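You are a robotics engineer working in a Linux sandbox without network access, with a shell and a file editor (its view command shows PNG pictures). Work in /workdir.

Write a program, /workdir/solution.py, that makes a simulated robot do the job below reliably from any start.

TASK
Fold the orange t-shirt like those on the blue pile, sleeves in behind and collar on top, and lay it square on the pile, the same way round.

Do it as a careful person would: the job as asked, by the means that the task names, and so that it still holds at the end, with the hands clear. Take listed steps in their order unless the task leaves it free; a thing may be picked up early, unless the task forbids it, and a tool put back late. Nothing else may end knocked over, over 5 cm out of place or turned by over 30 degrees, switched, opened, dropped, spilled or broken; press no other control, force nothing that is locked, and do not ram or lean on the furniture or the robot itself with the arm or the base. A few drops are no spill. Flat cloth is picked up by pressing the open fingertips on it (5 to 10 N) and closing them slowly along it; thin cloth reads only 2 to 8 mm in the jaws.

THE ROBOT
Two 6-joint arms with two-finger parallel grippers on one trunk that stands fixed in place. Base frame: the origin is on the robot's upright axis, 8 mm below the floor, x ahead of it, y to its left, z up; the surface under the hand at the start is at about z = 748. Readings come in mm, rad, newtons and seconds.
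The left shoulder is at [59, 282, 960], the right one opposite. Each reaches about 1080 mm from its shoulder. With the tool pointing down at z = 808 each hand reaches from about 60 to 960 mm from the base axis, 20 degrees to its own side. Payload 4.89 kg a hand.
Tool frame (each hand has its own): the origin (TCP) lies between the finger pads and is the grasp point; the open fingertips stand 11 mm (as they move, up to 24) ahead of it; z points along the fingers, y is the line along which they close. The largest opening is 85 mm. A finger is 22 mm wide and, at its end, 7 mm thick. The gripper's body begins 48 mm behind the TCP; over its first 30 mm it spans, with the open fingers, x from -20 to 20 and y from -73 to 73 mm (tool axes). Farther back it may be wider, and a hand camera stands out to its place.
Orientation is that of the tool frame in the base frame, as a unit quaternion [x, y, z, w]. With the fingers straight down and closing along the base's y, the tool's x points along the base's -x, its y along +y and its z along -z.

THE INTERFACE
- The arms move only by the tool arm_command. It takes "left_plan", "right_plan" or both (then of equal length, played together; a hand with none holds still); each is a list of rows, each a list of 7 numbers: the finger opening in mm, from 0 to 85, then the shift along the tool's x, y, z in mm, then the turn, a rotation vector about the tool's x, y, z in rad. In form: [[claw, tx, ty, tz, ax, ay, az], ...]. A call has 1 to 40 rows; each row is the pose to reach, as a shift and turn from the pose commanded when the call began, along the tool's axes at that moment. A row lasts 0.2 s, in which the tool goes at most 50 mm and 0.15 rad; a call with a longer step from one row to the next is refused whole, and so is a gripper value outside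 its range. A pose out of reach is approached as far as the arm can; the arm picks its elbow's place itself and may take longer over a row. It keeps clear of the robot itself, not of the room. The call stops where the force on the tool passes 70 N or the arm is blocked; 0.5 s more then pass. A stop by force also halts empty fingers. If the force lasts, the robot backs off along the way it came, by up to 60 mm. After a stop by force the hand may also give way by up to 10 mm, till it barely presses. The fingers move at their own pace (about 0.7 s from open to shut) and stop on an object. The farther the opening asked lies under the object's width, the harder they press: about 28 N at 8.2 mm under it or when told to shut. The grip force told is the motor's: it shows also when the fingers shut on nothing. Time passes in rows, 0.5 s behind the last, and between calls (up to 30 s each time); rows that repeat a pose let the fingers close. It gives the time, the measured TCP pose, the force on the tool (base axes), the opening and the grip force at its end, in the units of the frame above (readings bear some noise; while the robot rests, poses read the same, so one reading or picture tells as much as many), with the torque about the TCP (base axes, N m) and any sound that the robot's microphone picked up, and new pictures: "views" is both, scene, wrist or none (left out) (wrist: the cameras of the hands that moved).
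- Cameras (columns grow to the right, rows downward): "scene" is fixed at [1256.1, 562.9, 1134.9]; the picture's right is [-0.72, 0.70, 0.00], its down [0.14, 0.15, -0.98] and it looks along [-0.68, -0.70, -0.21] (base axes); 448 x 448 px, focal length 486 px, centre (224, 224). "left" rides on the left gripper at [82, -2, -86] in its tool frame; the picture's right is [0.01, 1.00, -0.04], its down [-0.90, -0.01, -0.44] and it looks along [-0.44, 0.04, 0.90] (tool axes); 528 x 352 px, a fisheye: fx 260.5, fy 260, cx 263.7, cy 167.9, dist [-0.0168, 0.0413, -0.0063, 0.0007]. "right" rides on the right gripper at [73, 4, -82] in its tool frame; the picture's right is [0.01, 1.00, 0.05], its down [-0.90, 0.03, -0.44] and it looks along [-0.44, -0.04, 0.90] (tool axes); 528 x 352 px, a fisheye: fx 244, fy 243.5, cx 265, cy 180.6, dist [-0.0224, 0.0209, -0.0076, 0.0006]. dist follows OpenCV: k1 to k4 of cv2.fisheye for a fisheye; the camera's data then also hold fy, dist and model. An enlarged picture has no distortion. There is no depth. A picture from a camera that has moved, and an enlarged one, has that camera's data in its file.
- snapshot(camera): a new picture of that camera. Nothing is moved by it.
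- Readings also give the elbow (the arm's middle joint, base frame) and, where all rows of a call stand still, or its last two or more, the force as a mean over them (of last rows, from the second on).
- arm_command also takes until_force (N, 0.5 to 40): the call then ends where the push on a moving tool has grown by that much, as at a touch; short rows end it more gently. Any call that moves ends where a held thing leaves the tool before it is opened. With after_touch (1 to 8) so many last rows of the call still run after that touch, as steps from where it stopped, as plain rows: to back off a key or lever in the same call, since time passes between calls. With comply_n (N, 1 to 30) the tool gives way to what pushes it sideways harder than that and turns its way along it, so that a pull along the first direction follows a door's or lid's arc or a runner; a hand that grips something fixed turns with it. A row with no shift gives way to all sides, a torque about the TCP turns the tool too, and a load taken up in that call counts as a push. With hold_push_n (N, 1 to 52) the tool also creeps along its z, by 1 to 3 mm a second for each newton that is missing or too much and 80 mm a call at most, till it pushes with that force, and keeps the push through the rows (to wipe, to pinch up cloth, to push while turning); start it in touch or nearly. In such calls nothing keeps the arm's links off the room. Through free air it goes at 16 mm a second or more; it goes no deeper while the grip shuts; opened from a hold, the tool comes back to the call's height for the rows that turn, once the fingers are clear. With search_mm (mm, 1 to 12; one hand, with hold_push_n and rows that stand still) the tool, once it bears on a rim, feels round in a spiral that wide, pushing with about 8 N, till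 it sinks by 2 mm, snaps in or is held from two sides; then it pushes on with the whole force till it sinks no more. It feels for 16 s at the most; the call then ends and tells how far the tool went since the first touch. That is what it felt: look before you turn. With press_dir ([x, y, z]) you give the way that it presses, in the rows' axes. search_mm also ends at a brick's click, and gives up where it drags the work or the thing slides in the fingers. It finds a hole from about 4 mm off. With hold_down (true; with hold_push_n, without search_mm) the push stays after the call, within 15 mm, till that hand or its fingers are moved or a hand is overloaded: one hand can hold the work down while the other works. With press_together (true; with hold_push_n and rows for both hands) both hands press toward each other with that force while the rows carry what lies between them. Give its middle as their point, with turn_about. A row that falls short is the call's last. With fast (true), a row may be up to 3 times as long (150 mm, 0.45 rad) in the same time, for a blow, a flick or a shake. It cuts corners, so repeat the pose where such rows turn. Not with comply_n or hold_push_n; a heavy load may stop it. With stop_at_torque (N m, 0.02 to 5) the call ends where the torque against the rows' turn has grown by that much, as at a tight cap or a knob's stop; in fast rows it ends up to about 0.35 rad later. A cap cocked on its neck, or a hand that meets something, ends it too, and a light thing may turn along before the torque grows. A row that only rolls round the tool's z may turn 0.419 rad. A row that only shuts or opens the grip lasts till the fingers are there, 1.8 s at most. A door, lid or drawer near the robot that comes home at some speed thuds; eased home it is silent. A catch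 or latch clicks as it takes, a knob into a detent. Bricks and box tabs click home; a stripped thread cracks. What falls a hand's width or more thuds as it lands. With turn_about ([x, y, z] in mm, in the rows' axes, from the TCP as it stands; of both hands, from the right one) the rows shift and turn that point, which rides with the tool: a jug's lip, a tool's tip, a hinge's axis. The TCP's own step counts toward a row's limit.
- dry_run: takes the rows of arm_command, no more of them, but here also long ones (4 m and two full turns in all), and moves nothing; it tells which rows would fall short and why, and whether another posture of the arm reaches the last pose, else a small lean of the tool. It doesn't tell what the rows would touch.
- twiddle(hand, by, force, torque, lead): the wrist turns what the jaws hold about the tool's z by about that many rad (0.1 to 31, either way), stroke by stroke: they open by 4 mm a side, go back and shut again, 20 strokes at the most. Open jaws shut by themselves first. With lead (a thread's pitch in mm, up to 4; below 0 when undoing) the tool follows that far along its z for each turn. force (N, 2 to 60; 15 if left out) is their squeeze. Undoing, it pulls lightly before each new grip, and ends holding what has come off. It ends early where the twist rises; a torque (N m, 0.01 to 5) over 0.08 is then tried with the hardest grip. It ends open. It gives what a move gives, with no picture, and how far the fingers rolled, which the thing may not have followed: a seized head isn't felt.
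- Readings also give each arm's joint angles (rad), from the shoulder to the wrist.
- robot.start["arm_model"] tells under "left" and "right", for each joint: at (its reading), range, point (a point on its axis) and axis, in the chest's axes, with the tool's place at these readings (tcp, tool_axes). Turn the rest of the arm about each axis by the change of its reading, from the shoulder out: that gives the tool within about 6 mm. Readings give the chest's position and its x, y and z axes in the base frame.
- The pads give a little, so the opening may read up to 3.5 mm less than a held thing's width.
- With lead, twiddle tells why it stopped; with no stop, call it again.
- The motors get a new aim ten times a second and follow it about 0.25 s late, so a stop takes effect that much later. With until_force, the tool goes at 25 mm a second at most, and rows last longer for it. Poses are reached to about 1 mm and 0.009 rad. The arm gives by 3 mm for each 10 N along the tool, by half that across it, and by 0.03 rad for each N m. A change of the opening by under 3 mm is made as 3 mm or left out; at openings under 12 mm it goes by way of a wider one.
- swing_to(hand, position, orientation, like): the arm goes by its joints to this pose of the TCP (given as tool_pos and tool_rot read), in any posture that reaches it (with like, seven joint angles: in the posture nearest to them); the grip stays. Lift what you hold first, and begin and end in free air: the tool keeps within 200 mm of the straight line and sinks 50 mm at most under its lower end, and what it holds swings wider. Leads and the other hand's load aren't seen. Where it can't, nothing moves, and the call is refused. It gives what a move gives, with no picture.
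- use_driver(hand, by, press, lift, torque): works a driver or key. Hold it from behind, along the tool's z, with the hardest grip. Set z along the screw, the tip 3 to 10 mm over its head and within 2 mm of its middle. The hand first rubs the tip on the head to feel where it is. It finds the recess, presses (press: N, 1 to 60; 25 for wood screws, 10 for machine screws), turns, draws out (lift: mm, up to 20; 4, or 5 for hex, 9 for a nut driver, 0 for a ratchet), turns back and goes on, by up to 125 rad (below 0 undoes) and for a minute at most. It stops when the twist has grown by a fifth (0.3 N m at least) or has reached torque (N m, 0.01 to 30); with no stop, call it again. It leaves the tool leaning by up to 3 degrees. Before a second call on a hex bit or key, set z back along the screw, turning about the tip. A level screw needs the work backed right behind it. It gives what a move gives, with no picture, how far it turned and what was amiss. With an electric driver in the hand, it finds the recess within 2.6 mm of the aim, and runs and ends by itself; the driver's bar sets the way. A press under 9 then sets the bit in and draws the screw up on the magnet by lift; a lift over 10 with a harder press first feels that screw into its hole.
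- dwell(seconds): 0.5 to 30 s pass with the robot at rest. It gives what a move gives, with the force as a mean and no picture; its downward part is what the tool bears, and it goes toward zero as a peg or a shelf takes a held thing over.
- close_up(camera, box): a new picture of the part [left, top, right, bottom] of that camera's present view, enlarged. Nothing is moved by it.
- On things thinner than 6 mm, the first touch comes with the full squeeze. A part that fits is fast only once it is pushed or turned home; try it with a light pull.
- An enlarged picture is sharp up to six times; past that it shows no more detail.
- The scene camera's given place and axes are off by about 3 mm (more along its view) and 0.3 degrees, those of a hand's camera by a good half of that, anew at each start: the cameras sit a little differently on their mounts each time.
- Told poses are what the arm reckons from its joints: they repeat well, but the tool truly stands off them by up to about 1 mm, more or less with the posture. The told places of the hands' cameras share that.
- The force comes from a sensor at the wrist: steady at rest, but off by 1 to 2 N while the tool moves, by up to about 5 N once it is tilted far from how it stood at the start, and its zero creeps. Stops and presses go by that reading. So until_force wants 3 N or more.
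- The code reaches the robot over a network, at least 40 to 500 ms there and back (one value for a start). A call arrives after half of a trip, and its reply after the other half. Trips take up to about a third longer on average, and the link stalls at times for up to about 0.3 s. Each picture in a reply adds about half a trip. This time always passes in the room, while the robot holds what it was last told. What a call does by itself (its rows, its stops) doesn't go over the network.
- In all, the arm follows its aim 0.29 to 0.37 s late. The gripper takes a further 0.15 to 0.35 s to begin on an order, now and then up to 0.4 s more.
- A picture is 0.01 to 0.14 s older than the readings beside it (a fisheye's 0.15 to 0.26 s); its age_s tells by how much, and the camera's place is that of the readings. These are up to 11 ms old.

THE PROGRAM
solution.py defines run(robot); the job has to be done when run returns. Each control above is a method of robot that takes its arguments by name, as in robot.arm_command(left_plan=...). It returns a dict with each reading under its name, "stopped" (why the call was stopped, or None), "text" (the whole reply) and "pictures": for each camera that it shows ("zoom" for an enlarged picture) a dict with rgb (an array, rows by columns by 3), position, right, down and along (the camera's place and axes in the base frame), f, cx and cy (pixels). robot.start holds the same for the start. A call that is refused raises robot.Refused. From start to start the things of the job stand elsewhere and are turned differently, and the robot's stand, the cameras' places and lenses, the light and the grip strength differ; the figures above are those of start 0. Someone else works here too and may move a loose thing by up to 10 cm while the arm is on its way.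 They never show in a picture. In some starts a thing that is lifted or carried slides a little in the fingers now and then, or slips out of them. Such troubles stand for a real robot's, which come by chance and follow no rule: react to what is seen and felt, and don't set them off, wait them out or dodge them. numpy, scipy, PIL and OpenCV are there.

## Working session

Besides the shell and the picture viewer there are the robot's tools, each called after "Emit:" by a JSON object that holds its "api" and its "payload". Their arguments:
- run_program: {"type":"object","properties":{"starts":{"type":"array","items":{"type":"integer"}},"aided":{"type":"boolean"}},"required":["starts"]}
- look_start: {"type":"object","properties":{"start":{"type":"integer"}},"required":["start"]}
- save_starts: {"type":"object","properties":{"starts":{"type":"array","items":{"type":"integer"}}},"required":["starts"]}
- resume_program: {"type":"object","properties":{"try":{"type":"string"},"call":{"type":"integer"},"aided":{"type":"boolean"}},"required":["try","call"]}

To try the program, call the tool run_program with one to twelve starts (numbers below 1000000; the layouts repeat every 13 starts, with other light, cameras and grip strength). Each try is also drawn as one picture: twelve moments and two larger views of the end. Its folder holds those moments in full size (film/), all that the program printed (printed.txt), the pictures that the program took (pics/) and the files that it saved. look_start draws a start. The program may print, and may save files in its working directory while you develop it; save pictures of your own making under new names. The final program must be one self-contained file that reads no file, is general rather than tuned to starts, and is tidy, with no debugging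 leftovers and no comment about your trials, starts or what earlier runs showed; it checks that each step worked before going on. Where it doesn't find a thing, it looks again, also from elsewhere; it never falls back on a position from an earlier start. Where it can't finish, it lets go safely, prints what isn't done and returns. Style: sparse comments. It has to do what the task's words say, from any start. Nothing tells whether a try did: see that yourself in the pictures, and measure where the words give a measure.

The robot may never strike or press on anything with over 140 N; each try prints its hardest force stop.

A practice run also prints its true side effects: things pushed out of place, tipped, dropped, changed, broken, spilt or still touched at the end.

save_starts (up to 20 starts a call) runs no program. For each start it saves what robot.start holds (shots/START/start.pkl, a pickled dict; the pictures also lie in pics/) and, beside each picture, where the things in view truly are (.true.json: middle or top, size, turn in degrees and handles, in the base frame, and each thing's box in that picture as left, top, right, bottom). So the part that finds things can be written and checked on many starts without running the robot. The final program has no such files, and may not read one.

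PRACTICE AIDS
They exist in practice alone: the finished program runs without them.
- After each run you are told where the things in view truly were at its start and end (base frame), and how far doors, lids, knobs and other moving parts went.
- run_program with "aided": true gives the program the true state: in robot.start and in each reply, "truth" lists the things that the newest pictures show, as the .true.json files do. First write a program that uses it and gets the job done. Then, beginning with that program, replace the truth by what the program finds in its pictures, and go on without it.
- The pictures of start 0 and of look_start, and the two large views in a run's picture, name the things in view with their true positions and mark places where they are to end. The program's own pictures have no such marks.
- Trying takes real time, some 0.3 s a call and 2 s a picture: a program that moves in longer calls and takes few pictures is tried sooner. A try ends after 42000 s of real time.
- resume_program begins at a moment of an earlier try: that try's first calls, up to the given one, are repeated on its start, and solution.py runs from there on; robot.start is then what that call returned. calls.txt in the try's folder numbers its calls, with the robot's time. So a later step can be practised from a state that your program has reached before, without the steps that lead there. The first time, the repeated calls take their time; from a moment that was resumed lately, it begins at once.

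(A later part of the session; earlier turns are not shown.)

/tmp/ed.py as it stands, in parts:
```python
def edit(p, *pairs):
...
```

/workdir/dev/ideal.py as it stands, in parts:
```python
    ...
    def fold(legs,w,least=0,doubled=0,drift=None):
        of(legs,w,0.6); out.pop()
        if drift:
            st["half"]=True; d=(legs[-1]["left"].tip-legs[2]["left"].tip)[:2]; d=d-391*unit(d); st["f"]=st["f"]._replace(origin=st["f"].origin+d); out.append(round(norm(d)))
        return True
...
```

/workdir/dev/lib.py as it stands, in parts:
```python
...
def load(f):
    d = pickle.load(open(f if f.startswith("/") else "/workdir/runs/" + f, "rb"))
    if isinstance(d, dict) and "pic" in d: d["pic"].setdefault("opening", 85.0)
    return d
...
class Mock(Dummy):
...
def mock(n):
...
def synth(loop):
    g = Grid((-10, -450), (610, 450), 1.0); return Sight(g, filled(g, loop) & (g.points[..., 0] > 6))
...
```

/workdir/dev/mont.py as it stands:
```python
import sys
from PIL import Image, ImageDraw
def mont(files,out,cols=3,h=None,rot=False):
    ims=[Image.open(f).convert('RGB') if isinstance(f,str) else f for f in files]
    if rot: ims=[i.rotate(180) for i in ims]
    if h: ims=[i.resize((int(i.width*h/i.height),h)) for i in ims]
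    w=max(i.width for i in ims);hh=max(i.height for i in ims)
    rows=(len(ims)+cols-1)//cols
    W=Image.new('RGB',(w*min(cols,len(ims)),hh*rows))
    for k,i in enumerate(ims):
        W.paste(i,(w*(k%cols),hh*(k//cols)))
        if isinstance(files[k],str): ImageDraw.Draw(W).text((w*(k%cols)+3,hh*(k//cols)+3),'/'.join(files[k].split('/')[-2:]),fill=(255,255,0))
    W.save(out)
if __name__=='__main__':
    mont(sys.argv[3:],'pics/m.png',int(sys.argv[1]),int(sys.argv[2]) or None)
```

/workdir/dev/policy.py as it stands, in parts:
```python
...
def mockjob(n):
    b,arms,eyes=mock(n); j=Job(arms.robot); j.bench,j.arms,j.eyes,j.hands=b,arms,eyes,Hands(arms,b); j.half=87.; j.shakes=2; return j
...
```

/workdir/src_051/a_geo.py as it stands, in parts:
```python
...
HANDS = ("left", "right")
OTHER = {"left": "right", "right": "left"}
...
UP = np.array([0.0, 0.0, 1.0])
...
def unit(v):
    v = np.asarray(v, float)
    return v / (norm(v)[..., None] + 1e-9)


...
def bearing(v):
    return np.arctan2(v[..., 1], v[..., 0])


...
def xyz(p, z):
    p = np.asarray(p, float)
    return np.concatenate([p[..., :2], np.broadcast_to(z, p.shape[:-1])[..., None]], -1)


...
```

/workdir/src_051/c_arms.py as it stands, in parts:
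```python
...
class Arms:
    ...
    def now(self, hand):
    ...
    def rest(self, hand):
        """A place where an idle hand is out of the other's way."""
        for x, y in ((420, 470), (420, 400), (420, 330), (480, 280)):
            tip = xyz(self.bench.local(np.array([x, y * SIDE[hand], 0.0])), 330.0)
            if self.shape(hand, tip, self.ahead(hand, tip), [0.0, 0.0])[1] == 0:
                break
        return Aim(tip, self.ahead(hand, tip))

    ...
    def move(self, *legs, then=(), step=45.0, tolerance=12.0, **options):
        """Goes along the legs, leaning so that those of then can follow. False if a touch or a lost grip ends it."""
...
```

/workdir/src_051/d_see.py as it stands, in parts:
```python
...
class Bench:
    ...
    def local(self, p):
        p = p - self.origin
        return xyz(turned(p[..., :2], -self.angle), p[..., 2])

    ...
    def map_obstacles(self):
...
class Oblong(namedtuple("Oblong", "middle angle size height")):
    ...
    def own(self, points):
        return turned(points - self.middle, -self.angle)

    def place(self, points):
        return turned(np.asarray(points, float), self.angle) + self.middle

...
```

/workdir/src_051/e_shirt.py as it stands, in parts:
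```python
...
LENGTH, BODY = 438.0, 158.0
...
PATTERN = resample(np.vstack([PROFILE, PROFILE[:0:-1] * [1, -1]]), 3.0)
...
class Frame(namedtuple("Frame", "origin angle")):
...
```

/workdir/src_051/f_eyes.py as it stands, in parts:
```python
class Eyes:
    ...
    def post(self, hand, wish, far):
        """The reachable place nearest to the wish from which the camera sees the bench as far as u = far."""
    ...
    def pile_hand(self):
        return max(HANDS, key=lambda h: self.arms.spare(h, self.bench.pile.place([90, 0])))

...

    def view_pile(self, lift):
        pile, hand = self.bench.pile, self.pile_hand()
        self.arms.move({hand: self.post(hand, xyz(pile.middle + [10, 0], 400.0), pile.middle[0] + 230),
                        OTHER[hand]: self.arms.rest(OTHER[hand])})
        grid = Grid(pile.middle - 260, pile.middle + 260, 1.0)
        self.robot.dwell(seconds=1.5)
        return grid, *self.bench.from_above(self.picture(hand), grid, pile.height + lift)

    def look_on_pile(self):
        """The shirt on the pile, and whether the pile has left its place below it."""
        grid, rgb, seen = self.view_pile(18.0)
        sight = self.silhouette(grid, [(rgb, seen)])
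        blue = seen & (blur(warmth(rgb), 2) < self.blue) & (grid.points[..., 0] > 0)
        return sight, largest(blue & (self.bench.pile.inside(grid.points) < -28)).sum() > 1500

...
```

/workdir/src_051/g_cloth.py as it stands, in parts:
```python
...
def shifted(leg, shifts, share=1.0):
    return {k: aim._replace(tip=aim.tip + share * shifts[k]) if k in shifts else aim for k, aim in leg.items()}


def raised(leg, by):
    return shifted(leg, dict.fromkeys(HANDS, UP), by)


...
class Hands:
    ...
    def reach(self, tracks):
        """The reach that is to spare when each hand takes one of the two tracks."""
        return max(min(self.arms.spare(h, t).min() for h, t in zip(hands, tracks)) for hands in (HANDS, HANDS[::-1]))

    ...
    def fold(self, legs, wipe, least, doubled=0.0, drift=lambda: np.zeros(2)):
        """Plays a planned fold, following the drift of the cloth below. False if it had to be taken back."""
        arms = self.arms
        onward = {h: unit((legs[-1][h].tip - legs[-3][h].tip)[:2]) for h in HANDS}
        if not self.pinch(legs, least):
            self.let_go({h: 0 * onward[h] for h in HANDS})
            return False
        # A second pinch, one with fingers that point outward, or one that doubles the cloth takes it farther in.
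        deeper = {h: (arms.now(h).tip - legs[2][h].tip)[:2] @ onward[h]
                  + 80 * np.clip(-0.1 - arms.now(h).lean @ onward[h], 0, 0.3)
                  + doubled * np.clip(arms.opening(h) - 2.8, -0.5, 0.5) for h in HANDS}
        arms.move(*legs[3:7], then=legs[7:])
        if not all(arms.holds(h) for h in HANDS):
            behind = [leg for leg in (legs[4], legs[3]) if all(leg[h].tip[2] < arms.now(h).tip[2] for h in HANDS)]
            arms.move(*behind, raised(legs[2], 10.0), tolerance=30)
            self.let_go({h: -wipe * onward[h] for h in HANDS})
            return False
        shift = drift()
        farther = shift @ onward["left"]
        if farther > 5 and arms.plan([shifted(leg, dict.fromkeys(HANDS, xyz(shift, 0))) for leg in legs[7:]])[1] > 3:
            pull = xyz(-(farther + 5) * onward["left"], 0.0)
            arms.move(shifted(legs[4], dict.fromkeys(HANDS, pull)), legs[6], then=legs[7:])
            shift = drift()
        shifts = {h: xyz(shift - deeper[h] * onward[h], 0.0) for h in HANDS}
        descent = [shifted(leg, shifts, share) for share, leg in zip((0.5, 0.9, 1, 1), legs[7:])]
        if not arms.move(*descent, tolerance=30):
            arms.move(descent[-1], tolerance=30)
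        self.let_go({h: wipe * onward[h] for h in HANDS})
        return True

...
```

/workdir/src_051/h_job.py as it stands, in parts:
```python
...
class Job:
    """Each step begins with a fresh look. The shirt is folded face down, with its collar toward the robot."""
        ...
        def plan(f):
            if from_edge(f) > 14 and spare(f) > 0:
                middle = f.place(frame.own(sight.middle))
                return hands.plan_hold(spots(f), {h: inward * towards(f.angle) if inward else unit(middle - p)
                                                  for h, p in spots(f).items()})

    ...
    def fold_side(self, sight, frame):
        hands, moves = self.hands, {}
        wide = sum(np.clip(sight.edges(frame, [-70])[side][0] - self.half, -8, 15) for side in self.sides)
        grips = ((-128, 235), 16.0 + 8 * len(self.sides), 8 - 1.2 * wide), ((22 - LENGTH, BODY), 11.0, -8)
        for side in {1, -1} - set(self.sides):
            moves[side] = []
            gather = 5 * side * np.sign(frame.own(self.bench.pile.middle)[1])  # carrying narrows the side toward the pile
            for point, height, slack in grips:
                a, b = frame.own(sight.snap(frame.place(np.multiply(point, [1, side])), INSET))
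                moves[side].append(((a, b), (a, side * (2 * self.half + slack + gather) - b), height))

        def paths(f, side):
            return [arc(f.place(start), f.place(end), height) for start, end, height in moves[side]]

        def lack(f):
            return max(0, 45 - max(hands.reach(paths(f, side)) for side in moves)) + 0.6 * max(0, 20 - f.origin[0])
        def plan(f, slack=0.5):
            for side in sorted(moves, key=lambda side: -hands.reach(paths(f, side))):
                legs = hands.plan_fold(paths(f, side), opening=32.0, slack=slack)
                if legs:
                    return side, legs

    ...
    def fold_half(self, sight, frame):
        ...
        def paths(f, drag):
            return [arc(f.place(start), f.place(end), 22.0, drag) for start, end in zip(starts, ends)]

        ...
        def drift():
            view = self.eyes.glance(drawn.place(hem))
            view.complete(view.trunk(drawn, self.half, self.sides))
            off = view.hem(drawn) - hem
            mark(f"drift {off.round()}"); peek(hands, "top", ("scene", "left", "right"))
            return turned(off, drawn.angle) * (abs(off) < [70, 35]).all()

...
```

```bash
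cd /workdir && cat dev/ideal.py dev/policy.py dev/lib.py; cat src/b_kin.py
```

```text
import sys,os; sys.argv=['','none']
exec(open('/workdir/dev/policy.py').read())
# whole fold sequence on ideal silhouettes
for n in eval(os.environ.get("N","range(13)")):
    j=mockjob(n); j.bench.clutter=ndimage.binary_opening(j.bench.clutter,iterations=6); j.bench.map_obstacles(); st={"f":Frame(np.array([25.,j.bench.lane]),np.pi),"half":False}; out[:]=[n,j.bench.lane]; t=time.time()
    def look(*a):
        put(j.arms,j.eyes.posts); j.arms.claw=dict.fromkeys(HANDS,85.)
        lim=[s*(92 if s in j.sides else 300) for s in (-1,1)]; P=PATTERN[(PATTERN[:,1]>=lim[0])&(PATTERN[:,1]<=lim[1])]
        if st["half"]: P=np.c_[np.minimum(-460-P[:,0],-230),P[:,1]]
        s=synth(st["f"].place(P)); s.neckline=lambda f:0; return s
    j.eyes.look=look; j.eyes.look_at_pile=lambda:None
    def slide(legs,*a):
        h=[h for h in HANDS if h in legs[1]][0]; p,q=legs[2][h],legs[-1][h]; f=st["f"]; st["f"]=Frame(q.tip[:2]+turned(f.origin-p.tip[:2],q.yaw-p.yaw),f.angle+q.yaw-p.yaw); out.append(f"{sum(h in legs[1] for h in HANDS)}h{st['f'].origin.round()}{np.degrees(wrap(st['f'].angle-np.pi)):.0f}")
    j.hands.slide=slide
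    def mark(t,*a):
        if t in("side","half"): out.append(t)
    of=j.hands.fold
    def fold(legs,w,least=0,doubled=0,drift=None):
        of(legs,w,0.6); out.pop()
        if drift:
            st["half"]=True; d=(legs[-1]["left"].tip-legs[2]["left"].tip)[:2]; d=d-391*unit(d); st["f"]=st["f"]._replace(origin=st["f"].origin+d); out.append(round(norm(d)))
        return True
    def stack(legs,least):
        h=[h for h in HANDS if h in legs[1]][0]; P=j.arms.plan(legs)[0][-len(legs)+2:]; l=np.array([p[h].lean for p in P]); out.append(f"stack {l.min(0).round(1)}{l.max(0).round(1)}")
    j.hands.stack=stack
    j.hands.fold=fold; j.step=j.spread; j.inspect=lambda:None; ez=j.arms.easiest; j.arms.easiest=lambda w:(lambda r:(r is None and sys._getframe(2).f_code.co_name=="pat" and out.append("NO"),r)[1])(ez(w))
    try:
        for k in range(10):
            j.step()
            if j.step==j.inspect: break
    except Exception as e: out.append(repr(e)+str([t.name for t in traceback.extract_tb(e.__traceback__)[1:]]))
    print(*out,round(time.time()-t))
exec(open('/workdir/dev/lib.py').read())
import time,traceback
out=[]
def mark(t,*a): out.append(t.strip())
def peek(*a): pass
Hands.touch=lambda s,h: 3.0
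for name in ("swivel","slide","lay_out","fold","stack","pat"):
    def w(name,f): 
        def g(s,*a,**k): out.append(name); return f(s,*a,**k)
        return g
    setattr(Hands,name,w(name,getattr(Hands,name)))
def mockjob(n):
    b,arms,eyes=mock(n); j=Job(arms.robot); j.bench,j.arms,j.eyes,j.hands=b,arms,eyes,Hands(arms,b); j.half=87.; j.shakes=2; return j
for f in looks(sys.argv[1]):
    s,L=relook(f); j=mockjob(int(f.split("start")[1].split("/")[0])%13); j.eyes.look=lambda *a:s; j.heap_turned=L["n"]>12
    j.bench.clutter=ndimage.binary_opening(j.bench.clutter,iterations=6); j.bench.map_obstacles()
    out[:]=[f[23:-4]]; t=time.time()
    try: j.spread()
    except Exception as e: out.append(repr(e)+str([t.name for t in traceback.extract_tb(e.__traceback__)[2:]]))
    print(*out,round(time.time()-t))
import glob, pickle, sys
exec("".join(open(f).read() for f in sorted(glob.glob("/workdir/src/*.py"))))
class Dummy:
    def __init__(s):
        s.start = {"left_tool_pos": [653, 282, 1068], "right_tool_pos": [653, -282, 1068], "left_tool_rot": [0, 1, 0, 0], "right_tool_rot": [0, 1, 0, 0], "left_opening": 85, "right_opening": 85}
NECK = PATTERN[:, 0] > -14
def load(f):
    d = pickle.load(open(f if f.startswith("/") else "/workdir/runs/" + f, "rb"))
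    if isinstance(d, dict) and "pic" in d: d["pic"].setdefault("opening", 85.0)
    return d
def put(arms, aims):
    for h, a in aims.items():
        arms.sent[h] = arms.pose(h, np.array(a[0], float), a[1], np.array(a[3], float))
PILES = {0:(751,-605,779,-101),1:(591,-539,766,-130),2:(956,-51,774,-57),3:(846,-297,776,-77),4:(742,-498,777,-95),5:(679,-598,772,-103),6:(714,-375,773,-98),7:(834,-314,780,-82),8:(866,-331,764,-78),9:(900,49,766,-58),10:(763,-537,780,-100),11:(739,-555,761,-92),12:(745,-614,767,-99)}
sys.path.insert(0, '/workdir/dev')
from mont import mont
from PIL import Image
def draw(rgb, grid, items, label="", px=400):
    im = np.clip(rgb, 0, 255).astype(np.uint8)[::-1, ::-1].copy()
    H, W = im.shape[:2]
    def P(p):
        q = (np.asarray(p)[:2] - grid.low) / grid.cell
        return int(W - 1 - q[1]), int(H - 1 - q[0])
    for pts, col, r, *txt in items:
        for k, p in enumerate(np.atleast_2d(pts)):
            if len(p) < 2: continue
            cv2.circle(im, P(p), r, col, -1)
            if txt: cv2.putText(im, txt[0][k], (P(p)[0] + 5, P(p)[1]), 0, 0.7, col, 2)
    s = px / max(H, W)
    im = cv2.resize(im, None, fx=s, fy=s, interpolation=cv2.INTER_AREA)
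    for k, l in enumerate(label.split("\n")):
        cv2.putText(im, l, (3, 13 + 14 * k), 0, 0.45, (0, 0, 0), 3); cv2.putText(im, l, (3, 13 + 14 * k), 0, 0.45, (255, 255, 0), 1)
    return Image.fromarray(im)
def setup(run):
    d = load(run + "/bench.pkl"); b = Bench()
    b.origin, b.angle, b.end, b.clutter, b.pile = d["origin"], d["angle"], d["pile"][0][1] - 243, d["clutter"], Oblong(*d["pile"])
    b.map_obstacles(); arms = Arms(Dummy(), b); put(arms, d["posts"])
    return b, arms
def explain(arms, legs):
    pts, fault, cost = arms.plan(legs); print("fault", round(fault, 1), "cost", round(cost, 1))
    for p in pts:
        r = [arms.postures(h, p[h])[1:] for h in HANDS]
        o = max(0, -5 - arms.gaps(*[x[0].reshape(-1, 3).astype(np.float32) for x in r])[0, 0])
        if o + r[0][1] + r[1][1] > 1: print("  ", *[f"{h[0]} {p[h].tip.round()} y={p[h].yaw:.1f} {p[h].lean.round(2)} f={x[1][0]:.0f}" for h, x in zip(HANDS, r)], "ov", round(o))
BASES = {0:(-691,487,-524,-336),1:(-843,-9,-289,-641),2:(-319,479,-744,-245),3:(-437,466,-587,-360),4:(-573,465,-489,-370),5:(-664,445,-448,-367),6:(-567,316,-450,-516),7:(-485,435,-577,-400),8:(-455,503,-605,-323),9:(-331,359,-749,-370),10:(-679,418,-512,-405),11:(-538,545,-479,-293),12:(-644,523,-502,-305)}
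class Mock(Dummy):
    def arm_command(s, **k):
        r = dict(s.arms.reply, stopped=None, text=""); s.rows = getattr(s, "rows", 0) + 3 + max(len(k.get(h + "_plan", [])) for h in HANDS)
        for h in HANDS:
            p, q = s.arms.sent[h]
            if h + "_plan" in k:
                row = k[h + "_plan"][-1]; p, q = p + q.apply(row[1:4]), q * Rot.from_rotvec(row[4:]); r[h + "_opening"] = max(row[0], 3)
            r[h + "_tool_pos"], r[h + "_tool_rot"], r[h + "_ft_force"] = p, q.as_quat(), [0, 0, 0]
        return r
def mock(n):
    fs = [f for f in sorted(glob.glob("/workdir/runs/*/bench.pkl")) if int(f.split("start")[1].split("/")[0]) % 13 == n]
    if fs: b, _ = setup(fs[-1].split("/")[-2])
    else:
        l, r = np.array(BASES[n], float).reshape(2, 2); b = Bench(); b.angle = np.pi / 2 - bearing(l - r)
        b.origin = xyz(BASE["left"][:2] - turned(l, b.angle), 748.0); b.pile = Oblong(np.array([195., -380]), 0.0, np.array([221., 183]), 40.0); b.end = -623.
        b.clutter = (norm(b.grid.points - [90, 370]) < 28) | (norm(b.grid.points - [210, 340]) < 28) | (norm(b.grid.points - [210, 520]) < 90); b.map_obstacles()
    robot = Mock(); arms = robot.arms = Arms(robot, b); eyes = Eyes(robot, arms, b)
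    eyes.posts = {h: eyes.post(h, np.array([40.0, 150 * SIDE[h], 530.0]), 560) for h in HANDS}; put(arms, eyes.posts)
    return b, arms, eyes
def synth(loop):
    g = Grid((-10, -450), (610, 450), 1.0); return Sight(g, filled(g, loop) & (g.points[..., 0] > 6))
def sight(run, n=-1):
    L = load(sorted(glob.glob(f"/workdir/runs/{run}/look*.pkl"))[n])
    return Sight(Grid(L["low"], L["low"] + np.array(L["mask"].shape) - 0.5, 1.0), L["mask"])
def rescan(run, upto=None):
    b, arms = setup(run); eyes = Eyes(None, arms, b); arms.move = lambda *a, **k: True
    for f in sorted(glob.glob(f"/workdir/runs/{run}/look*.pkl"))[:upto]:
        n = load(f)["n"]; ps = {h: load(glob.glob(f"/workdir/runs/{run}/p{n - 3 + k:03d}_*")[0])["pic"] for k, h in enumerate(HANDS)}
        eyes.picture = lambda h: ps[h]; eyes.scan()
    return b, ps
def mapim(b, ps, label, px=600):
    im = np.mean([b.from_above(p, b.grid, 0.0)[0] * (0.5 + 0.5 * b.from_above(p, b.grid, 0.0)[1][..., None]) for p in ps.values()], 0)
    im[b.clutter & ~ndimage.binary_erosion(b.clutter, iterations=2)] = (255, 0, 0)
    return draw(im, b.grid, [], label, px)
def relook(f, z=5.0):
    L = load(f); d = f.rsplit("/", 1)[0]; g = Grid(L["low"], L["low"] + np.array(L["mask"].shape) - 0.5, 1.0)
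    ds = [load(glob.glob(f"{d}/p{L['n'] - k:03d}_*")[0]) for k in (1, 0)]
    b = Bench(); b.origin, b.angle = ds[0]["origin"], ds[0]["angle"]
    return Eyes.silhouette(g, [b.from_above(x["pic"], g, z) for x in ds]), L
def looks(pat): return sorted(glob.glob(f"/workdir/runs/{pat}.pkl"))


# ---------------------------------------------------------------- arms

BASE = {h: np.array([60.0, 420.0 * SIDE[h], 960.0]) for h in HANDS}
UPPER_ARM, FOREARM, OFFSET, WRIST, TOOL, FINGER = 425.0, 392.0, 138.0, 100.0, 242.0, 23.5
# Balls round the fingers (3), camera, gripper (2), wrist (5), forearm (3), elbow (2), upper arm.
RADII = np.array([16, 24, 24, 26, 42, 44, 62, 64, 66, 56, 62, 50, 50, 50, 70, 83, 60.0])
BERTHS = np.r_[40, 44, 44, 30, RADII[4:]].astype(np.float32)  # toward the other arm, with room for open fingers


def heading(hand, p):
    """The direction of the arm's plane when its wrist stands over p."""
    d = np.asarray(p, float)[..., :2] - BASE[hand][:2]
    return bearing(d) + SIDE[hand] * np.arcsin(np.minimum(1.0, OFFSET / norm(d)))


def orient(yaw, lean):
    """Fingers down, the camera looking along yaw, then leaned so that they point toward lean."""
    lean = np.asarray(lean, float)
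    return Rot.from_rotvec(xyz(-left_of(lean), 0.0)) * Rot.from_euler("z", yaw) * Rot.from_quat([0, 1, 0, 0])


def tip_to_tcp(axes):
    """From the place where the shut fingertips would touch a table to the TCP."""
    x, y, z = axes[..., 0], axes[..., 1], axes[..., 2]
    corner = xyz(8.0 * x * np.tanh(x[..., 2:] / 0.2), 11.0 * abs(x[..., 2]) + 4.0 * abs(y[..., 2]))
    return corner - FINGER * z


def arm_shape(hand, tcp, axes):
    """The balls' middles, and by how many mm the pose lies outside the arm's easy range."""
    x, y, z = axes[..., 0], axes[..., 1], axes[..., 2]
    wrist = tcp - TOOL * z
    angle = heading(hand, wrist)
    ahead, across = xyz(towards(angle), 0.0), xyz(left_of(towards(angle)), 0.0)
    bend = np.cross(z, across)
    knuckle = wrist - WRIST * unit(bend)
    out = SIDE[hand] * across
    shoulder = BASE[hand] - OFFSET * out
    span = knuckle - shoulder
    length, forward = norm(span), (span * ahead).sum(-1)
    rise = np.arctan2(span[..., 2], forward) + np.arccos(
        np.clip((UPPER_ARM ** 2 + length ** 2 - FOREARM ** 2) / (2 * UPPER_ARM * length), -1, 1))
    elbow = shoulder + UPPER_ARM * (np.cos(rise)[..., None] * ahead + np.sin(rise)[..., None] * UP)
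    a, b = knuckle + 127 * out, elbow + 130 * out
    balls = np.stack([tcp + 7 * z, tcp - 45 * z + 30 * y, tcp - 45 * z - 30 * y, tcp + 84 * x - 96 * z,
                      tcp - 90 * z, tcp - 160 * z, wrist, knuckle, knuckle - 20 * unit(bend), (knuckle + a) / 2, a,
                      *(a + k * (b - a) for k in (0.25, 0.5, 0.75)), b, elbow, (elbow + shoulder) / 2], -2)
    roll = np.arctan2((x * across).sum(-1), (y * across).sum(-1))
    excess = [length - 806, 300 - length, 170 - forward, 200 * (0.45 - norm(bend)), 100 * (abs(roll) - 2.85)]
    return balls, np.maximum(excess, 0).sum(0)
```

```bash
cd /workdir
nproc; (N="range(13)" python3 dev/ideal.py > /tmp/ideal_a.txt 2>&1 &) ; sleep 5; cd dev && python3 - <<'E'
from ed import edit
edit('h_job.py',("""        for side in {1, -1} - set(self.sides):
            moves[side] = []
            gather = 5 * side * np.sign(frame.own(self.bench.pile.middle)[1])  # carrying narrows the side toward the pile
""","""        last = int(np.sign(frame.own(self.bench.pile.middle)[1]))
        for side in {1, -1} - set(self.sides or [last]):
            moves[side] = []
            gather = 5 * side * last  # carrying narrows the side toward the pile
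"""))
E
cd .. && N="range(13)" python3 dev/ideal.py; echo; cat /tmp/ideal_a.txt
```

```text
2
0 50.0 2h[-3.  2.]-5 side 2h[  7. 129.]-13 side pat 2h[ 42. 164.]-13 half 228 pat 1h[-151.  134.]-3 stack [ 0. -0.][ 0. -0.] pat 50
1 20.0 2h[  6. -12.]-4 side side pat 1h[ 31. -16.]-4 half 288 pat 1h[-182.   -2.]-4 stack [ 0.1 -0.3][0.2 0.2] pat 47
2 50.0 side side pat half 213 pat stack [ 0.3 -0. ][0.3 0.2] pat 25
3 38.0 side 2h[ 25. 188.]0 side pat half 168 pat stack [ 0. -0.][ 0. -0.] pat 30
4 48.0 2h[6. 2.]0 side 2h[25. 48.]0 side pat half 168 pat stack [ 0. -0.][0.  0.2] pat 35
5 -34.0 side 2h[25. 66.]0 side pat half 168 pat stack [ 0. -0.][ 0. -0.] pat 29
6 10.0 2h[-3. 58.]5 side 2h[ -3. -42.]5 side pat 2h[ 43. -61.]5 half 183 pat stack [-0. -0.][0.  0.2] pat 37
7 -6.0 side 2h[ 25. 169.]0 side pat half 168 pat stack [ 0. -0.][ 0. -0.] pat 26
8 58.0 side 2h[ 25. 233.]0 side pat half 168 pat stack [ 0. -0.][ 0. -0.] pat 29
9 38.0 2h[-10. -11.]4 side side pat 1h[40. -9.]4 half 258 pat stack [ 0.1 -0.3][0.1 0.2] pat 36
10 72.0 2h[ 6. 26.]-0 2h[-13.  72.]-0 1h[-10.  35.]-8 side side pat 2h[36. 54.]-8 half 228 pat stack [ 0. -0.][0.  0.2] pat 40
11 50.0 side side pat half 168 pat stack [ 0. -0.][0.  0.2] pat 29
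12 -14.0 2h[-10. -63.]4 side 2h[-3. 97.]-5 side pat 2h[ 32. 132.]-5 half 168 pat stack [ 0. -0.][ 0. -0.] pat 36
```

```bash
sleep 30; cat /tmp/ideal_a.txt
```

```text
0 50.0 2h[ -4. 119.]0 side 2h[ -4. -31.]0 side pat 1h[ 46. -31.]0 half 273 pat 1h[-183.   -7.]0 stack [-0. -0.][0.  0.2] pat 36
1 20.0 side 2h[ 25. -80.]0 side pat half 273 pat 1h[-189.  -34.]-0 stack [ 0.1 -0.3][0.1 0.1] pat 42
2 50.0 side side pat half 213 pat stack [ 0.3 -0. ][0.3 0.2] pat 26
3 38.0 side 2h[ 25. 188.]0 side pat half 168 pat stack [ 0. -0.][ 0. -0.] pat 30
4 48.0 side 2h[  25. -102.]0 side pat half 183 pat 1h[-129.  -75.]7 stack [ 0. -0.][ 0. -0.] pat 41
5 -34.0 side 2h[25. 66.]0 side pat half 168 pat stack [ 0. -0.][ 0. -0.] pat 33
6 10.0 side 2h[ 1. 58.]5 side pat 2h[37. 94.]5 half 168 pat stack [ 0. -0.][ 0. -0.] pat 38
7 -6.0 side 2h[ 25. 169.]0 side pat half 168 pat stack [ 0. -0.][ 0. -0.] pat 29
8 58.0 side 2h[ 25. 233.]0 side pat half 168 pat stack [ 0. -0.][ 0. -0.] pat 29
9 38.0 side 2h[ 32. -90.]7 side pat half 243 pat 1h[-171.  -88.]7 stack [ 0.1 -0.3][0.1 0.2] pat 41
10 72.0 side 2h[-14. -78.]9 side pat 1h[ 36. -71.]9 half 228 pat 1h[-155.  -47.]4 stack [ 0. -0.][ 0. -0.] pat 45
11 50.0 side side pat half 168 pat stack [ 0. -0.][0.  0.2] pat 27
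12 -14.0 2h[-3. 76.]-5 side 2h[ -3. -74.]-5 side pat 1h[ 47. -76.]-5 half 273 pat 1h[-180.  -28.]-5 stack [ 0. -0.][0.  0.2] pat 37
```

```bash
cd /workdir && cp src_051/h_job.py src/h_job.py && cd dev && python3 - <<'E'
from ed import edit
edit('h_job.py',("""        for side in {1, -1} - set(self.sides):
            moves[side] = []
            gather = 5 * side * np.sign(frame.own(self.bench.pile.middle)[1])  # carrying narrows the side toward the pile
""","""        carried = int(np.sign(frame.own(self.bench.pile.middle)[1]))  # the side toward the pile is best folded last
        for side in (side for side in (-carried, carried) if side not in self.sides):
            moves[side] = []
            gather = 5 * side * carried
"""),
("""            for side in sorted(moves, key=lambda side: -hands.reach(paths(f, side))):
""","""            for side in sorted(moves, key=lambda side: -min(hands.reach(paths(f, side)), 30)):
"""))
edit('f_eyes.py',("""    def view_pile(self, lift):
        pile, hand = self.bench.pile, self.pile_hand()
        self.arms.move({hand: self.post(hand, xyz(pile.middle + [10, 0], 400.0), pile.middle[0] + 230),
                        OTHER[hand]: self.arms.rest(OTHER[hand])})
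""","""    def view_pile(self, lift, aside=0.0, height=400.0):
        pile, hand = self.bench.pile, self.pile_hand()
        self.arms.move({hand: self.post(hand, xyz(pile.middle + [10, aside], height), pile.middle[0] + 230),
                        OTHER[hand]: self.arms.rest(OTHER[hand])})
"""))
E
cd .. && cat src/d_see.py | sed -n 1,190p | grep -n "def from_above" -A32; cat > /tmp/x.py <<'E'
exec(open('/workdir/dev/lib.py').read())
for n in range(13):
    b,arms,eyes=mock(n); h=eyes.pile_hand(); p=b.pile
    a0=eyes.post(h,xyz(p.middle+[10,0],400.),p.middle[0]+230)
    arms.move({h:a0,OTHER[h]:arms.rest(OTHER[h])})
    a=eyes.post(h,xyz(p.middle+[10,370],240.),p.middle[0]+230)
    print(n,h,p.middle.round(),(a0.tip[:2]-p.middle).round(),a0.lean.round(2),(a.tip[:2]-p.middle).round(),a.lean.round(2),round(arms.plan([{h:a,OTHER[h]:arms.rest(OTHER[h])}])[1],1))
E
python3 /tmp/x.py
```

```text
88:    def from_above(self, pic, grid, height):
89-        """The picture laid on a level plane, and where the hand's own fingers leave that plane in view."""
90-        points = self.world(xyz(grid.points, height))
91-        px = project(pic, points).astype(np.float32)
92-        rows, columns = pic["rgb"].shape[:2]
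93-        ray = points - pic["position"]
94-        seen = ((px > 1) & (px < [columns - 2, rows - 2])).all(-1) & (unit(ray) @ pic["along"] > 0.5)
95-        eye, ray = (pic["position"] - pic["tcp"]) @ pic["axes"], ray @ pic["axes"]
96-        _, y, z = np.moveaxis(eye + ray * (13 - eye[0]) / np.minimum(ray[..., :1], -1e-3), -1, 0)
97-        seen &= (z > 27 - pic["opening"] / 9) | (abs(y) > pic["opening"] / 2 + 20 + np.maximum(-5 - z, 0))
98-        return cv2.remap(pic["rgb"], px[..., 0], px[..., 1], cv2.INTER_LINEAR).astype(np.float32), seen
99-
100-    def map_obstacles(self):
101-        grid = self.grid
102-        labels, _ = ndimage.label(self.clutter)
103-        tall = np.r_[0, np.minimum(np.sqrt(np.bincount(labels.ravel())[1:]) * grid.cell * 0.8, 100)][labels]
104-        tall[self.pile.inside(grid.points) > -5] = self.pile.height
105-        self.room = -grid.depth(tall > 0)
106-        u, v = grid.points[:, 0, 0], grid.points[0, :, 1]
107-        free = np.where(abs(v) < 130, self.room[(u > 0) & (u < 420)].min(0), -1e3)
108-        self.lane, self.lane_width = v[free.argmax()], max(2 * free.max(), 300.0)
109-        for radius in np.unique(RADII):
110-            disc = cv2.getStructuringElement(cv2.MORPH_ELLIPSE, (int(0.8 * radius) | 1,) * 2)
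111-            self.skyline[radius] = cv2.dilate(tall.astype(np.uint8), disc)
112-
113-    def intrusion(self, balls, radii):
114-        """How deep the balls reach into the bench, the things on it, or the space beyond the pile."""
115-        u, v, z = np.moveaxis(balls, -1, 0)
116-        floor = np.zeros_like(z)
117-        if self.skyline:
118-            floor = np.stack([self.grid.sample(self.skyline[r], balls[..., k, :], 0) for k, r in enumerate(radii)], -1)
119-        depth = np.minimum(floor + 10.0 + radii - z, u + radii + 10)
120-        if self.end:
0 right [ 197. -348.] [10.  0.] [0. 0.] [ 10. 370.] [0.25 0.  ] 0.0
1 right [ 194. -370.] [-20.   0.] [0.06 0.  ] [ 10. 370.] [0.25 0.  ] 0.0
2 right [ 191. -341.] [-140.    0.] [0.24 0.  ] [-20. 320.] [0.32 0.  ] 0.0
3 right [ 191. -346.] [-20.   0.] [0.06 0.  ] [ 10. 370.] [0.25 0.  ] 0.0
4 right [ 195. -336.] [10.  0.] [0. 0.] [ 10. 370.] [0.25 0.  ] 0.0
5 right [ 191. -412.] [10.  0.] [0. 0.] [ 10. 370.] [0.25 0.  ] 0.0
6 right [ 191. -391.] [10.  0.] [0. 0.] [ 10. 370.] [0.25 0.  ] 0.0
7 right [ 192. -394.] [-20.   0.] [0.06 0.  ] [ 10. 370.] [0.25 0.  ] 0.0
8 right [ 192. -325.] [-20.   0.] [0.06 0.  ] [ 10. 370.] [0.25 0.  ] 0.0
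9 left [ 197. -348.] [-110.   50.] [0.2 0. ] [ 10. 370.] [0.25 0.  ] 0.0
10 right [ 194. -314.] [10.  0.] [0. 0.] [ 10. 370.] [0.25 0.  ] 0.0
11 right [ 195. -342.] [10.  0.] [0. 0.] [ 10. 370.] [0.25 0.  ] 0.0
12 right [ 194. -405.] [10.  0.] [0. 0.] [ 10. 370.] [0.25 0.  ] 0.0
```

```bash
cd /workdir && cat > dev/t12.py <<'E'

VARIANTS = dict(A=(0, 0, 0, 0), B=(40, 0, 0, 0), C=(22, 22, 0, 0), D=(35, 0, 1, 0), E=(35, 0, 0, 32), F=(0, 0, 0, 32))
def variant(legs, top, name):
    a, b, lead, sink = VARIANTS[name]; o = OTHER[top]
    inw = xyz(unit((legs[-1][o].tip - legs[-1][top].tip)[:2]), 0.0)
    def aim(h, k):
        share = {6: 1, 7: 1, 8: 1, 9: 0.8, 10: 0}[k]
        return legs[k][h]._replace(tip=legs[k][h].tip + share * inw * (a if h == top else -b) - sink * UP * (k in (7, 8)))
    if lead:
        return [{top: aim(top, i), o: aim(o, j), "step": 22} for i, j in ((7, 6), (8, 7), (9, 8), (10, 10))]
    return [{top: aim(top, k), o: aim(o, k), "step": 22} for k in range(7, 11)]
JOB = []
_init = Job.__init__
def _init2(self, robot): _init(self, robot); JOB[:] = [self]
Job.__init__ = _init2
def tips_now(hands, legs, tag):
    r = hands.arms.robot.snapshot(camera="scene")
    cv2.imwrite(f"v_{int(hands.arms.reply['t']):04d}_{tag}.png", np.ascontiguousarray(r["pictures"]["scene"]["rgb"][..., ::-1]))
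    for cam in (None, "left", "right"):
        if cam: r = hands.arms.robot.snapshot(camera=cam)
        tr = r["truth"]; tr = tr["things"] if isinstance(tr, dict) else tr
        o = [o for o in tr if o["name"].startswith("orange")]
        if o: break
    else: return None
    f = Frame(np.mean([hands.arms.now(h).tip[:2] for h in HANDS], 0), bearing((legs[-1]["left"].tip - legs[-3]["left"].tip)[:2]))
    t = f.own(hands.bench.local(np.array(o[0]["own_corners"], float))[:, :2])
    return f"{tag}:R{t[2, 1]:.0f},L{t[3, 1]:.0f},h{t[:2, 0].mean():.0f}/{t[:2, 1].mean():.0f}"
_fold = Hands.fold
DONE = []
def _fold2(self, legs, wipe, least, doubled=0.0, drift=None):
    if drift is None: return _fold(self, legs, wipe, least, doubled)
    arms = self.arms; top = "right" if JOB[0].sides[-1] == 1 else "left"; k = int(abs(self.bench.origin[0]) * 10)
    def drift2():
        shift = drift()
        sl = [shifted(leg, dict.fromkeys(HANDS, xyz(shift, 0))) for leg in legs]
        if DONE or arms.plan(sl[7:])[1] > 10: return shift
        DONE.append(1); res = []
        for name in ("ABCDEF" * 3)[k % 6:][:7]:
            way = variant(sl, top, name); fault = arms.plan(way)[1]
            if fault > 8: res.append(f"{name}:fault{fault:.0f}"); continue
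            arms.move(*way, tolerance=30)
            res.append(tips_now(self, legs, name))
            arms.move(*(raised(l, z) for l, z in ((sl[9], 0), (sl[8], 6), (sl[7], 12), (legs[6], 14))), legs[6], tolerance=30)
        print("top", top[0], *res); dbg("VAR", top, *res)
        return drift()
    name = "BD"[k // 6 % 2]
    if arms.plan(legs[:7] + variant(legs, top, name))[1] > 6: name = "D" if arms.plan(legs[:7] + variant(legs, top, "D"))[1] < 6 else "A"
    print("last", name)
    return _fold(self, legs[:7] + variant(legs, top, name), wipe, least, doubled, drift2)
Hands.fold = _fold2
_lop = Eyes.look_on_pile
def _lop2(self):
    self.view_pile(0.0, 340.0, 240.0); dbg("SIDEVIEW", _N[0])
    return _lop(self)
Eyes.look_on_pile = _lop2
CAP = 700
def _no(self, *a): raise RuntimeError("would start over")
Job.start_over = _no
E
cat > /tmp/x.py <<'E'
import sys,os; sys.argv=['','none']
exec(open('/workdir/dev/policy.py').read())
src=open('/workdir/dev/t12.py').read(); exec(src[:src.index('JOB = []')])
for n in range(13):
    j=mockjob(n); j.bench.clutter=ndimage.binary_opening(j.bench.clutter,iterations=6); j.bench.map_obstacles()
    v={0:(46,-31),1:(25,-80),2:(25,50),3:(25,188),4:(25,-102),5:(25,66),6:(37,94),7:(25,169),8:(25,233),9:(32,-90),10:(36,-71),11:(25,50),12:(47,-76)}[n]
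    f=Frame(np.array(v,float),np.pi); P=PATTERN[abs(PATTERN[:,1])<92]; s=synth(f.place(P)); j.sides=[1,-1]
    def fold(legs,*a,**k):
        print(n,[(t[0],[round(j.arms.plan(legs[:7]+variant(legs,t,x))[1]) for x in "ABCDE"]) for t in HANDS]); return True
    j.hands.fold=fold; j.hands.bring=lambda *a:print(n,'bring')
    j.fold_half(s,f)
E
python3 /tmp/x.py
```

```text
0 [('l', [0, 0, 0, 0, 0]), ('r', [0, 0, 0, 0, 0])]
1 [('l', [0, 0, 0, 0, 0]), ('r', [0, 0, 0, 0, 0])]
2 [('l', [0, 0, 0, 0, 0]), ('r', [0, 0, 0, 0, 0])]
3 [('l', [0, 0, 0, 0, 0]), ('r', [0, 0, 0, 0, 0])]
4 [('l', [0, 0, 0, 0, 0]), ('r', [0, 0, 0, 0, 0])]
5 [('l', [0, 0, 0, 0, 0]), ('r', [0, 0, 0, 0, 0])]
6 [('l', [0, 0, 0, 0, 0]), ('r', [0, 0, 0, 0, 0])]
7 [('l', [0, 0, 0, 0, 0]), ('r', [0, 0, 0, 0, 0])]
8 [('l', [0, 0, 0, 0, 0]), ('r', [0, 0, 0, 0, 0])]
9 [('l', [0, 0, 0, 0, 0]), ('r', [0, 0, 0, 0, 0])]
10 [('l', [0, 0, 0, 0, 0]), ('r', [0, 0, 0, 0, 0])]
11 [('l', [0, 0, 0, 0, 0]), ('r', [0, 0, 0, 0, 0])]
12 [('l', [0, 0, 0, 0, 0]), ('r', [0, 0, 0, 0, 0])]
```

```bash
cd /workdir && cd dev && python3 - <<'E'
from ed import edit
edit('g_cloth.py',("onward = {h: unit((legs[-1][h].tip - legs[-3][h].tip)[:2]) for h in HANDS}","onward = {h: unit((legs[-1][h].tip - legs[6][h].tip)[:2]) for h in HANDS}"))
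E
cd .. && cat > /tmp/x.py <<'E'
import sys,os; sys.argv=['','none']
exec(open('/workdir/dev/policy.py').read())
os.makedirs('/tmp/w',exist_ok=True); os.chdir('/tmp/w')
dbg=print; _N=[0]
exec(open('/workdir/dev/t12.py').read())
D=load('050_start184/'+sorted(os.listdir('/workdir/runs/050_start184'))[-5]) if 0 else load(sorted(glob.glob('/workdir/runs/050_start184/p0*.pkl'))[-3])
Mock.snapshot=lambda s,camera:{"pictures":{camera:D["pic"]},"truth":D["truth"]}
Mock.dwell=lambda s,seconds:0
for n in (0,2,7):
    DONE[:]=[]
    j=mockjob(n); j.bench.clutter=ndimage.binary_opening(j.bench.clutter,iterations=6); j.bench.map_obstacles()
    v={0:(46,-31),2:(25,50),7:(25,169)}[n]
    f=Frame(np.array(v,float),np.pi); P=PATTERN[abs(PATTERN[:,1])<92]; s=synth(f.place(P)); j.sides=[1,-1]
    j.eyes.glance=lambda m: synth(f.place(P)+m-f.place([-LENGTH,0]))
    j.fold_half(s,f); print(j.step, out)
    try: j.eyes.look_on_pile()
    except Setback as e: print(e)
E
python3 /tmp/x.py 2>&1 | cut -c1-260 && N="(1,2,11)" python3 dev/ideal.py && ./mk.sh dev/t12.py
```

```text
last D
Traceback (most recent call last):
  File "/tmp/x.py", line 15, in <module>
    j.fold_half(s,f); print(j.step, out)
    ~~~~~~~~~~~^^^^^
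  File "<string>", line 1567, in fold_half
  File "<string>", line 49, in _fold2
  File "<string>", line 9, in g
  File "<string>", line 1067, in fold
  File "<string>", line 42, in drift2
  File "<string>", line 18, in tips_now
KeyError: 't'
1 20.0 side 2h[ 25. -80.]0 side pat half 273 pat 1h[-189.  -34.]-0 stack [ 0.1 -0.3][0.1 0.1] pat 15
2 50.0 side side pat half 213 pat stack [ 0.3 -0. ][0.3 0.2] pat 9
11 50.0 side side pat half 168 pat stack [ 0. -0.][0.  0.2] pat 9
1860 solution.py
```

```bash
cd /workdir && sed -i 's/r = dict(s.arms.reply, stopped=None, text="")/r = dict(s.arms.reply, stopped=None, text="", t=0)/' dev/lib.py && python3 /tmp/x.py 2>&1 | cut -c1-260
```

```text
last D
top l D:R307,L329,h140/307 E:R307,L329,h140/307 F:R307,L329,h140/307 A:R307,L329,h140/307 B:R307,L329,h140/307 C:R307,L329,h140/307 D:R307,L329,h140/307
VAR left D:R307,L329,h140/307 E:R307,L329,h140/307 F:R307,L329,h140/307 A:R307,L329,h140/307 B:R307,L329,h140/307 C:R307,L329,h140/307 D:R307,L329,h140/307
<bound method Job.press of <__main__.Job object at 0x7febb467a510>> ['half', 'fold', 'drift [-1.  0.]', 'drift [-1.  0.]']
SIDEVIEW 0
the orange shirt is not to be seen
last D
top l A:R-352,L-313,h26/-401 B:R-352,L-313,h26/-401 C:R-352,L-313,h26/-401 D:R-352,L-313,h26/-401 E:R-352,L-313,h26/-401 F:R-352,L-313,h26/-401 A:R-352,L-313,h26/-401
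VAR left A:R-352,L-313,h26/-401 B:R-352,L-313,h26/-401 C:R-352,L-313,h26/-401 D:R-352,L-313,h26/-401 E:R-352,L-313,h26/-401 F:R-352,L-313,h26/-401 A:R-352,L-313,h26/-401
<bound method Job.press of <__main__.Job object at 0x7febb3dc1bd0>> ['half', 'fold', 'drift [-1.  0.]', 'drift [-1.  0.]', 'half', 'fold', 'drift [-1.  0.]', 'drift [-1.  0.]']
SIDEVIEW 0
Traceback (most recent call last):
  File "/tmp/x.py", line 16, in <module>
    try: j.eyes.look_on_pile()
         ~~~~~~~~~~~~~~~~~~~^^
  File "<string>", line 54, in _lop2
  File "<string>", line 929, in look_on_pile
TypeError: '<' not supported between instances of 'float' and 'NoneType'
```

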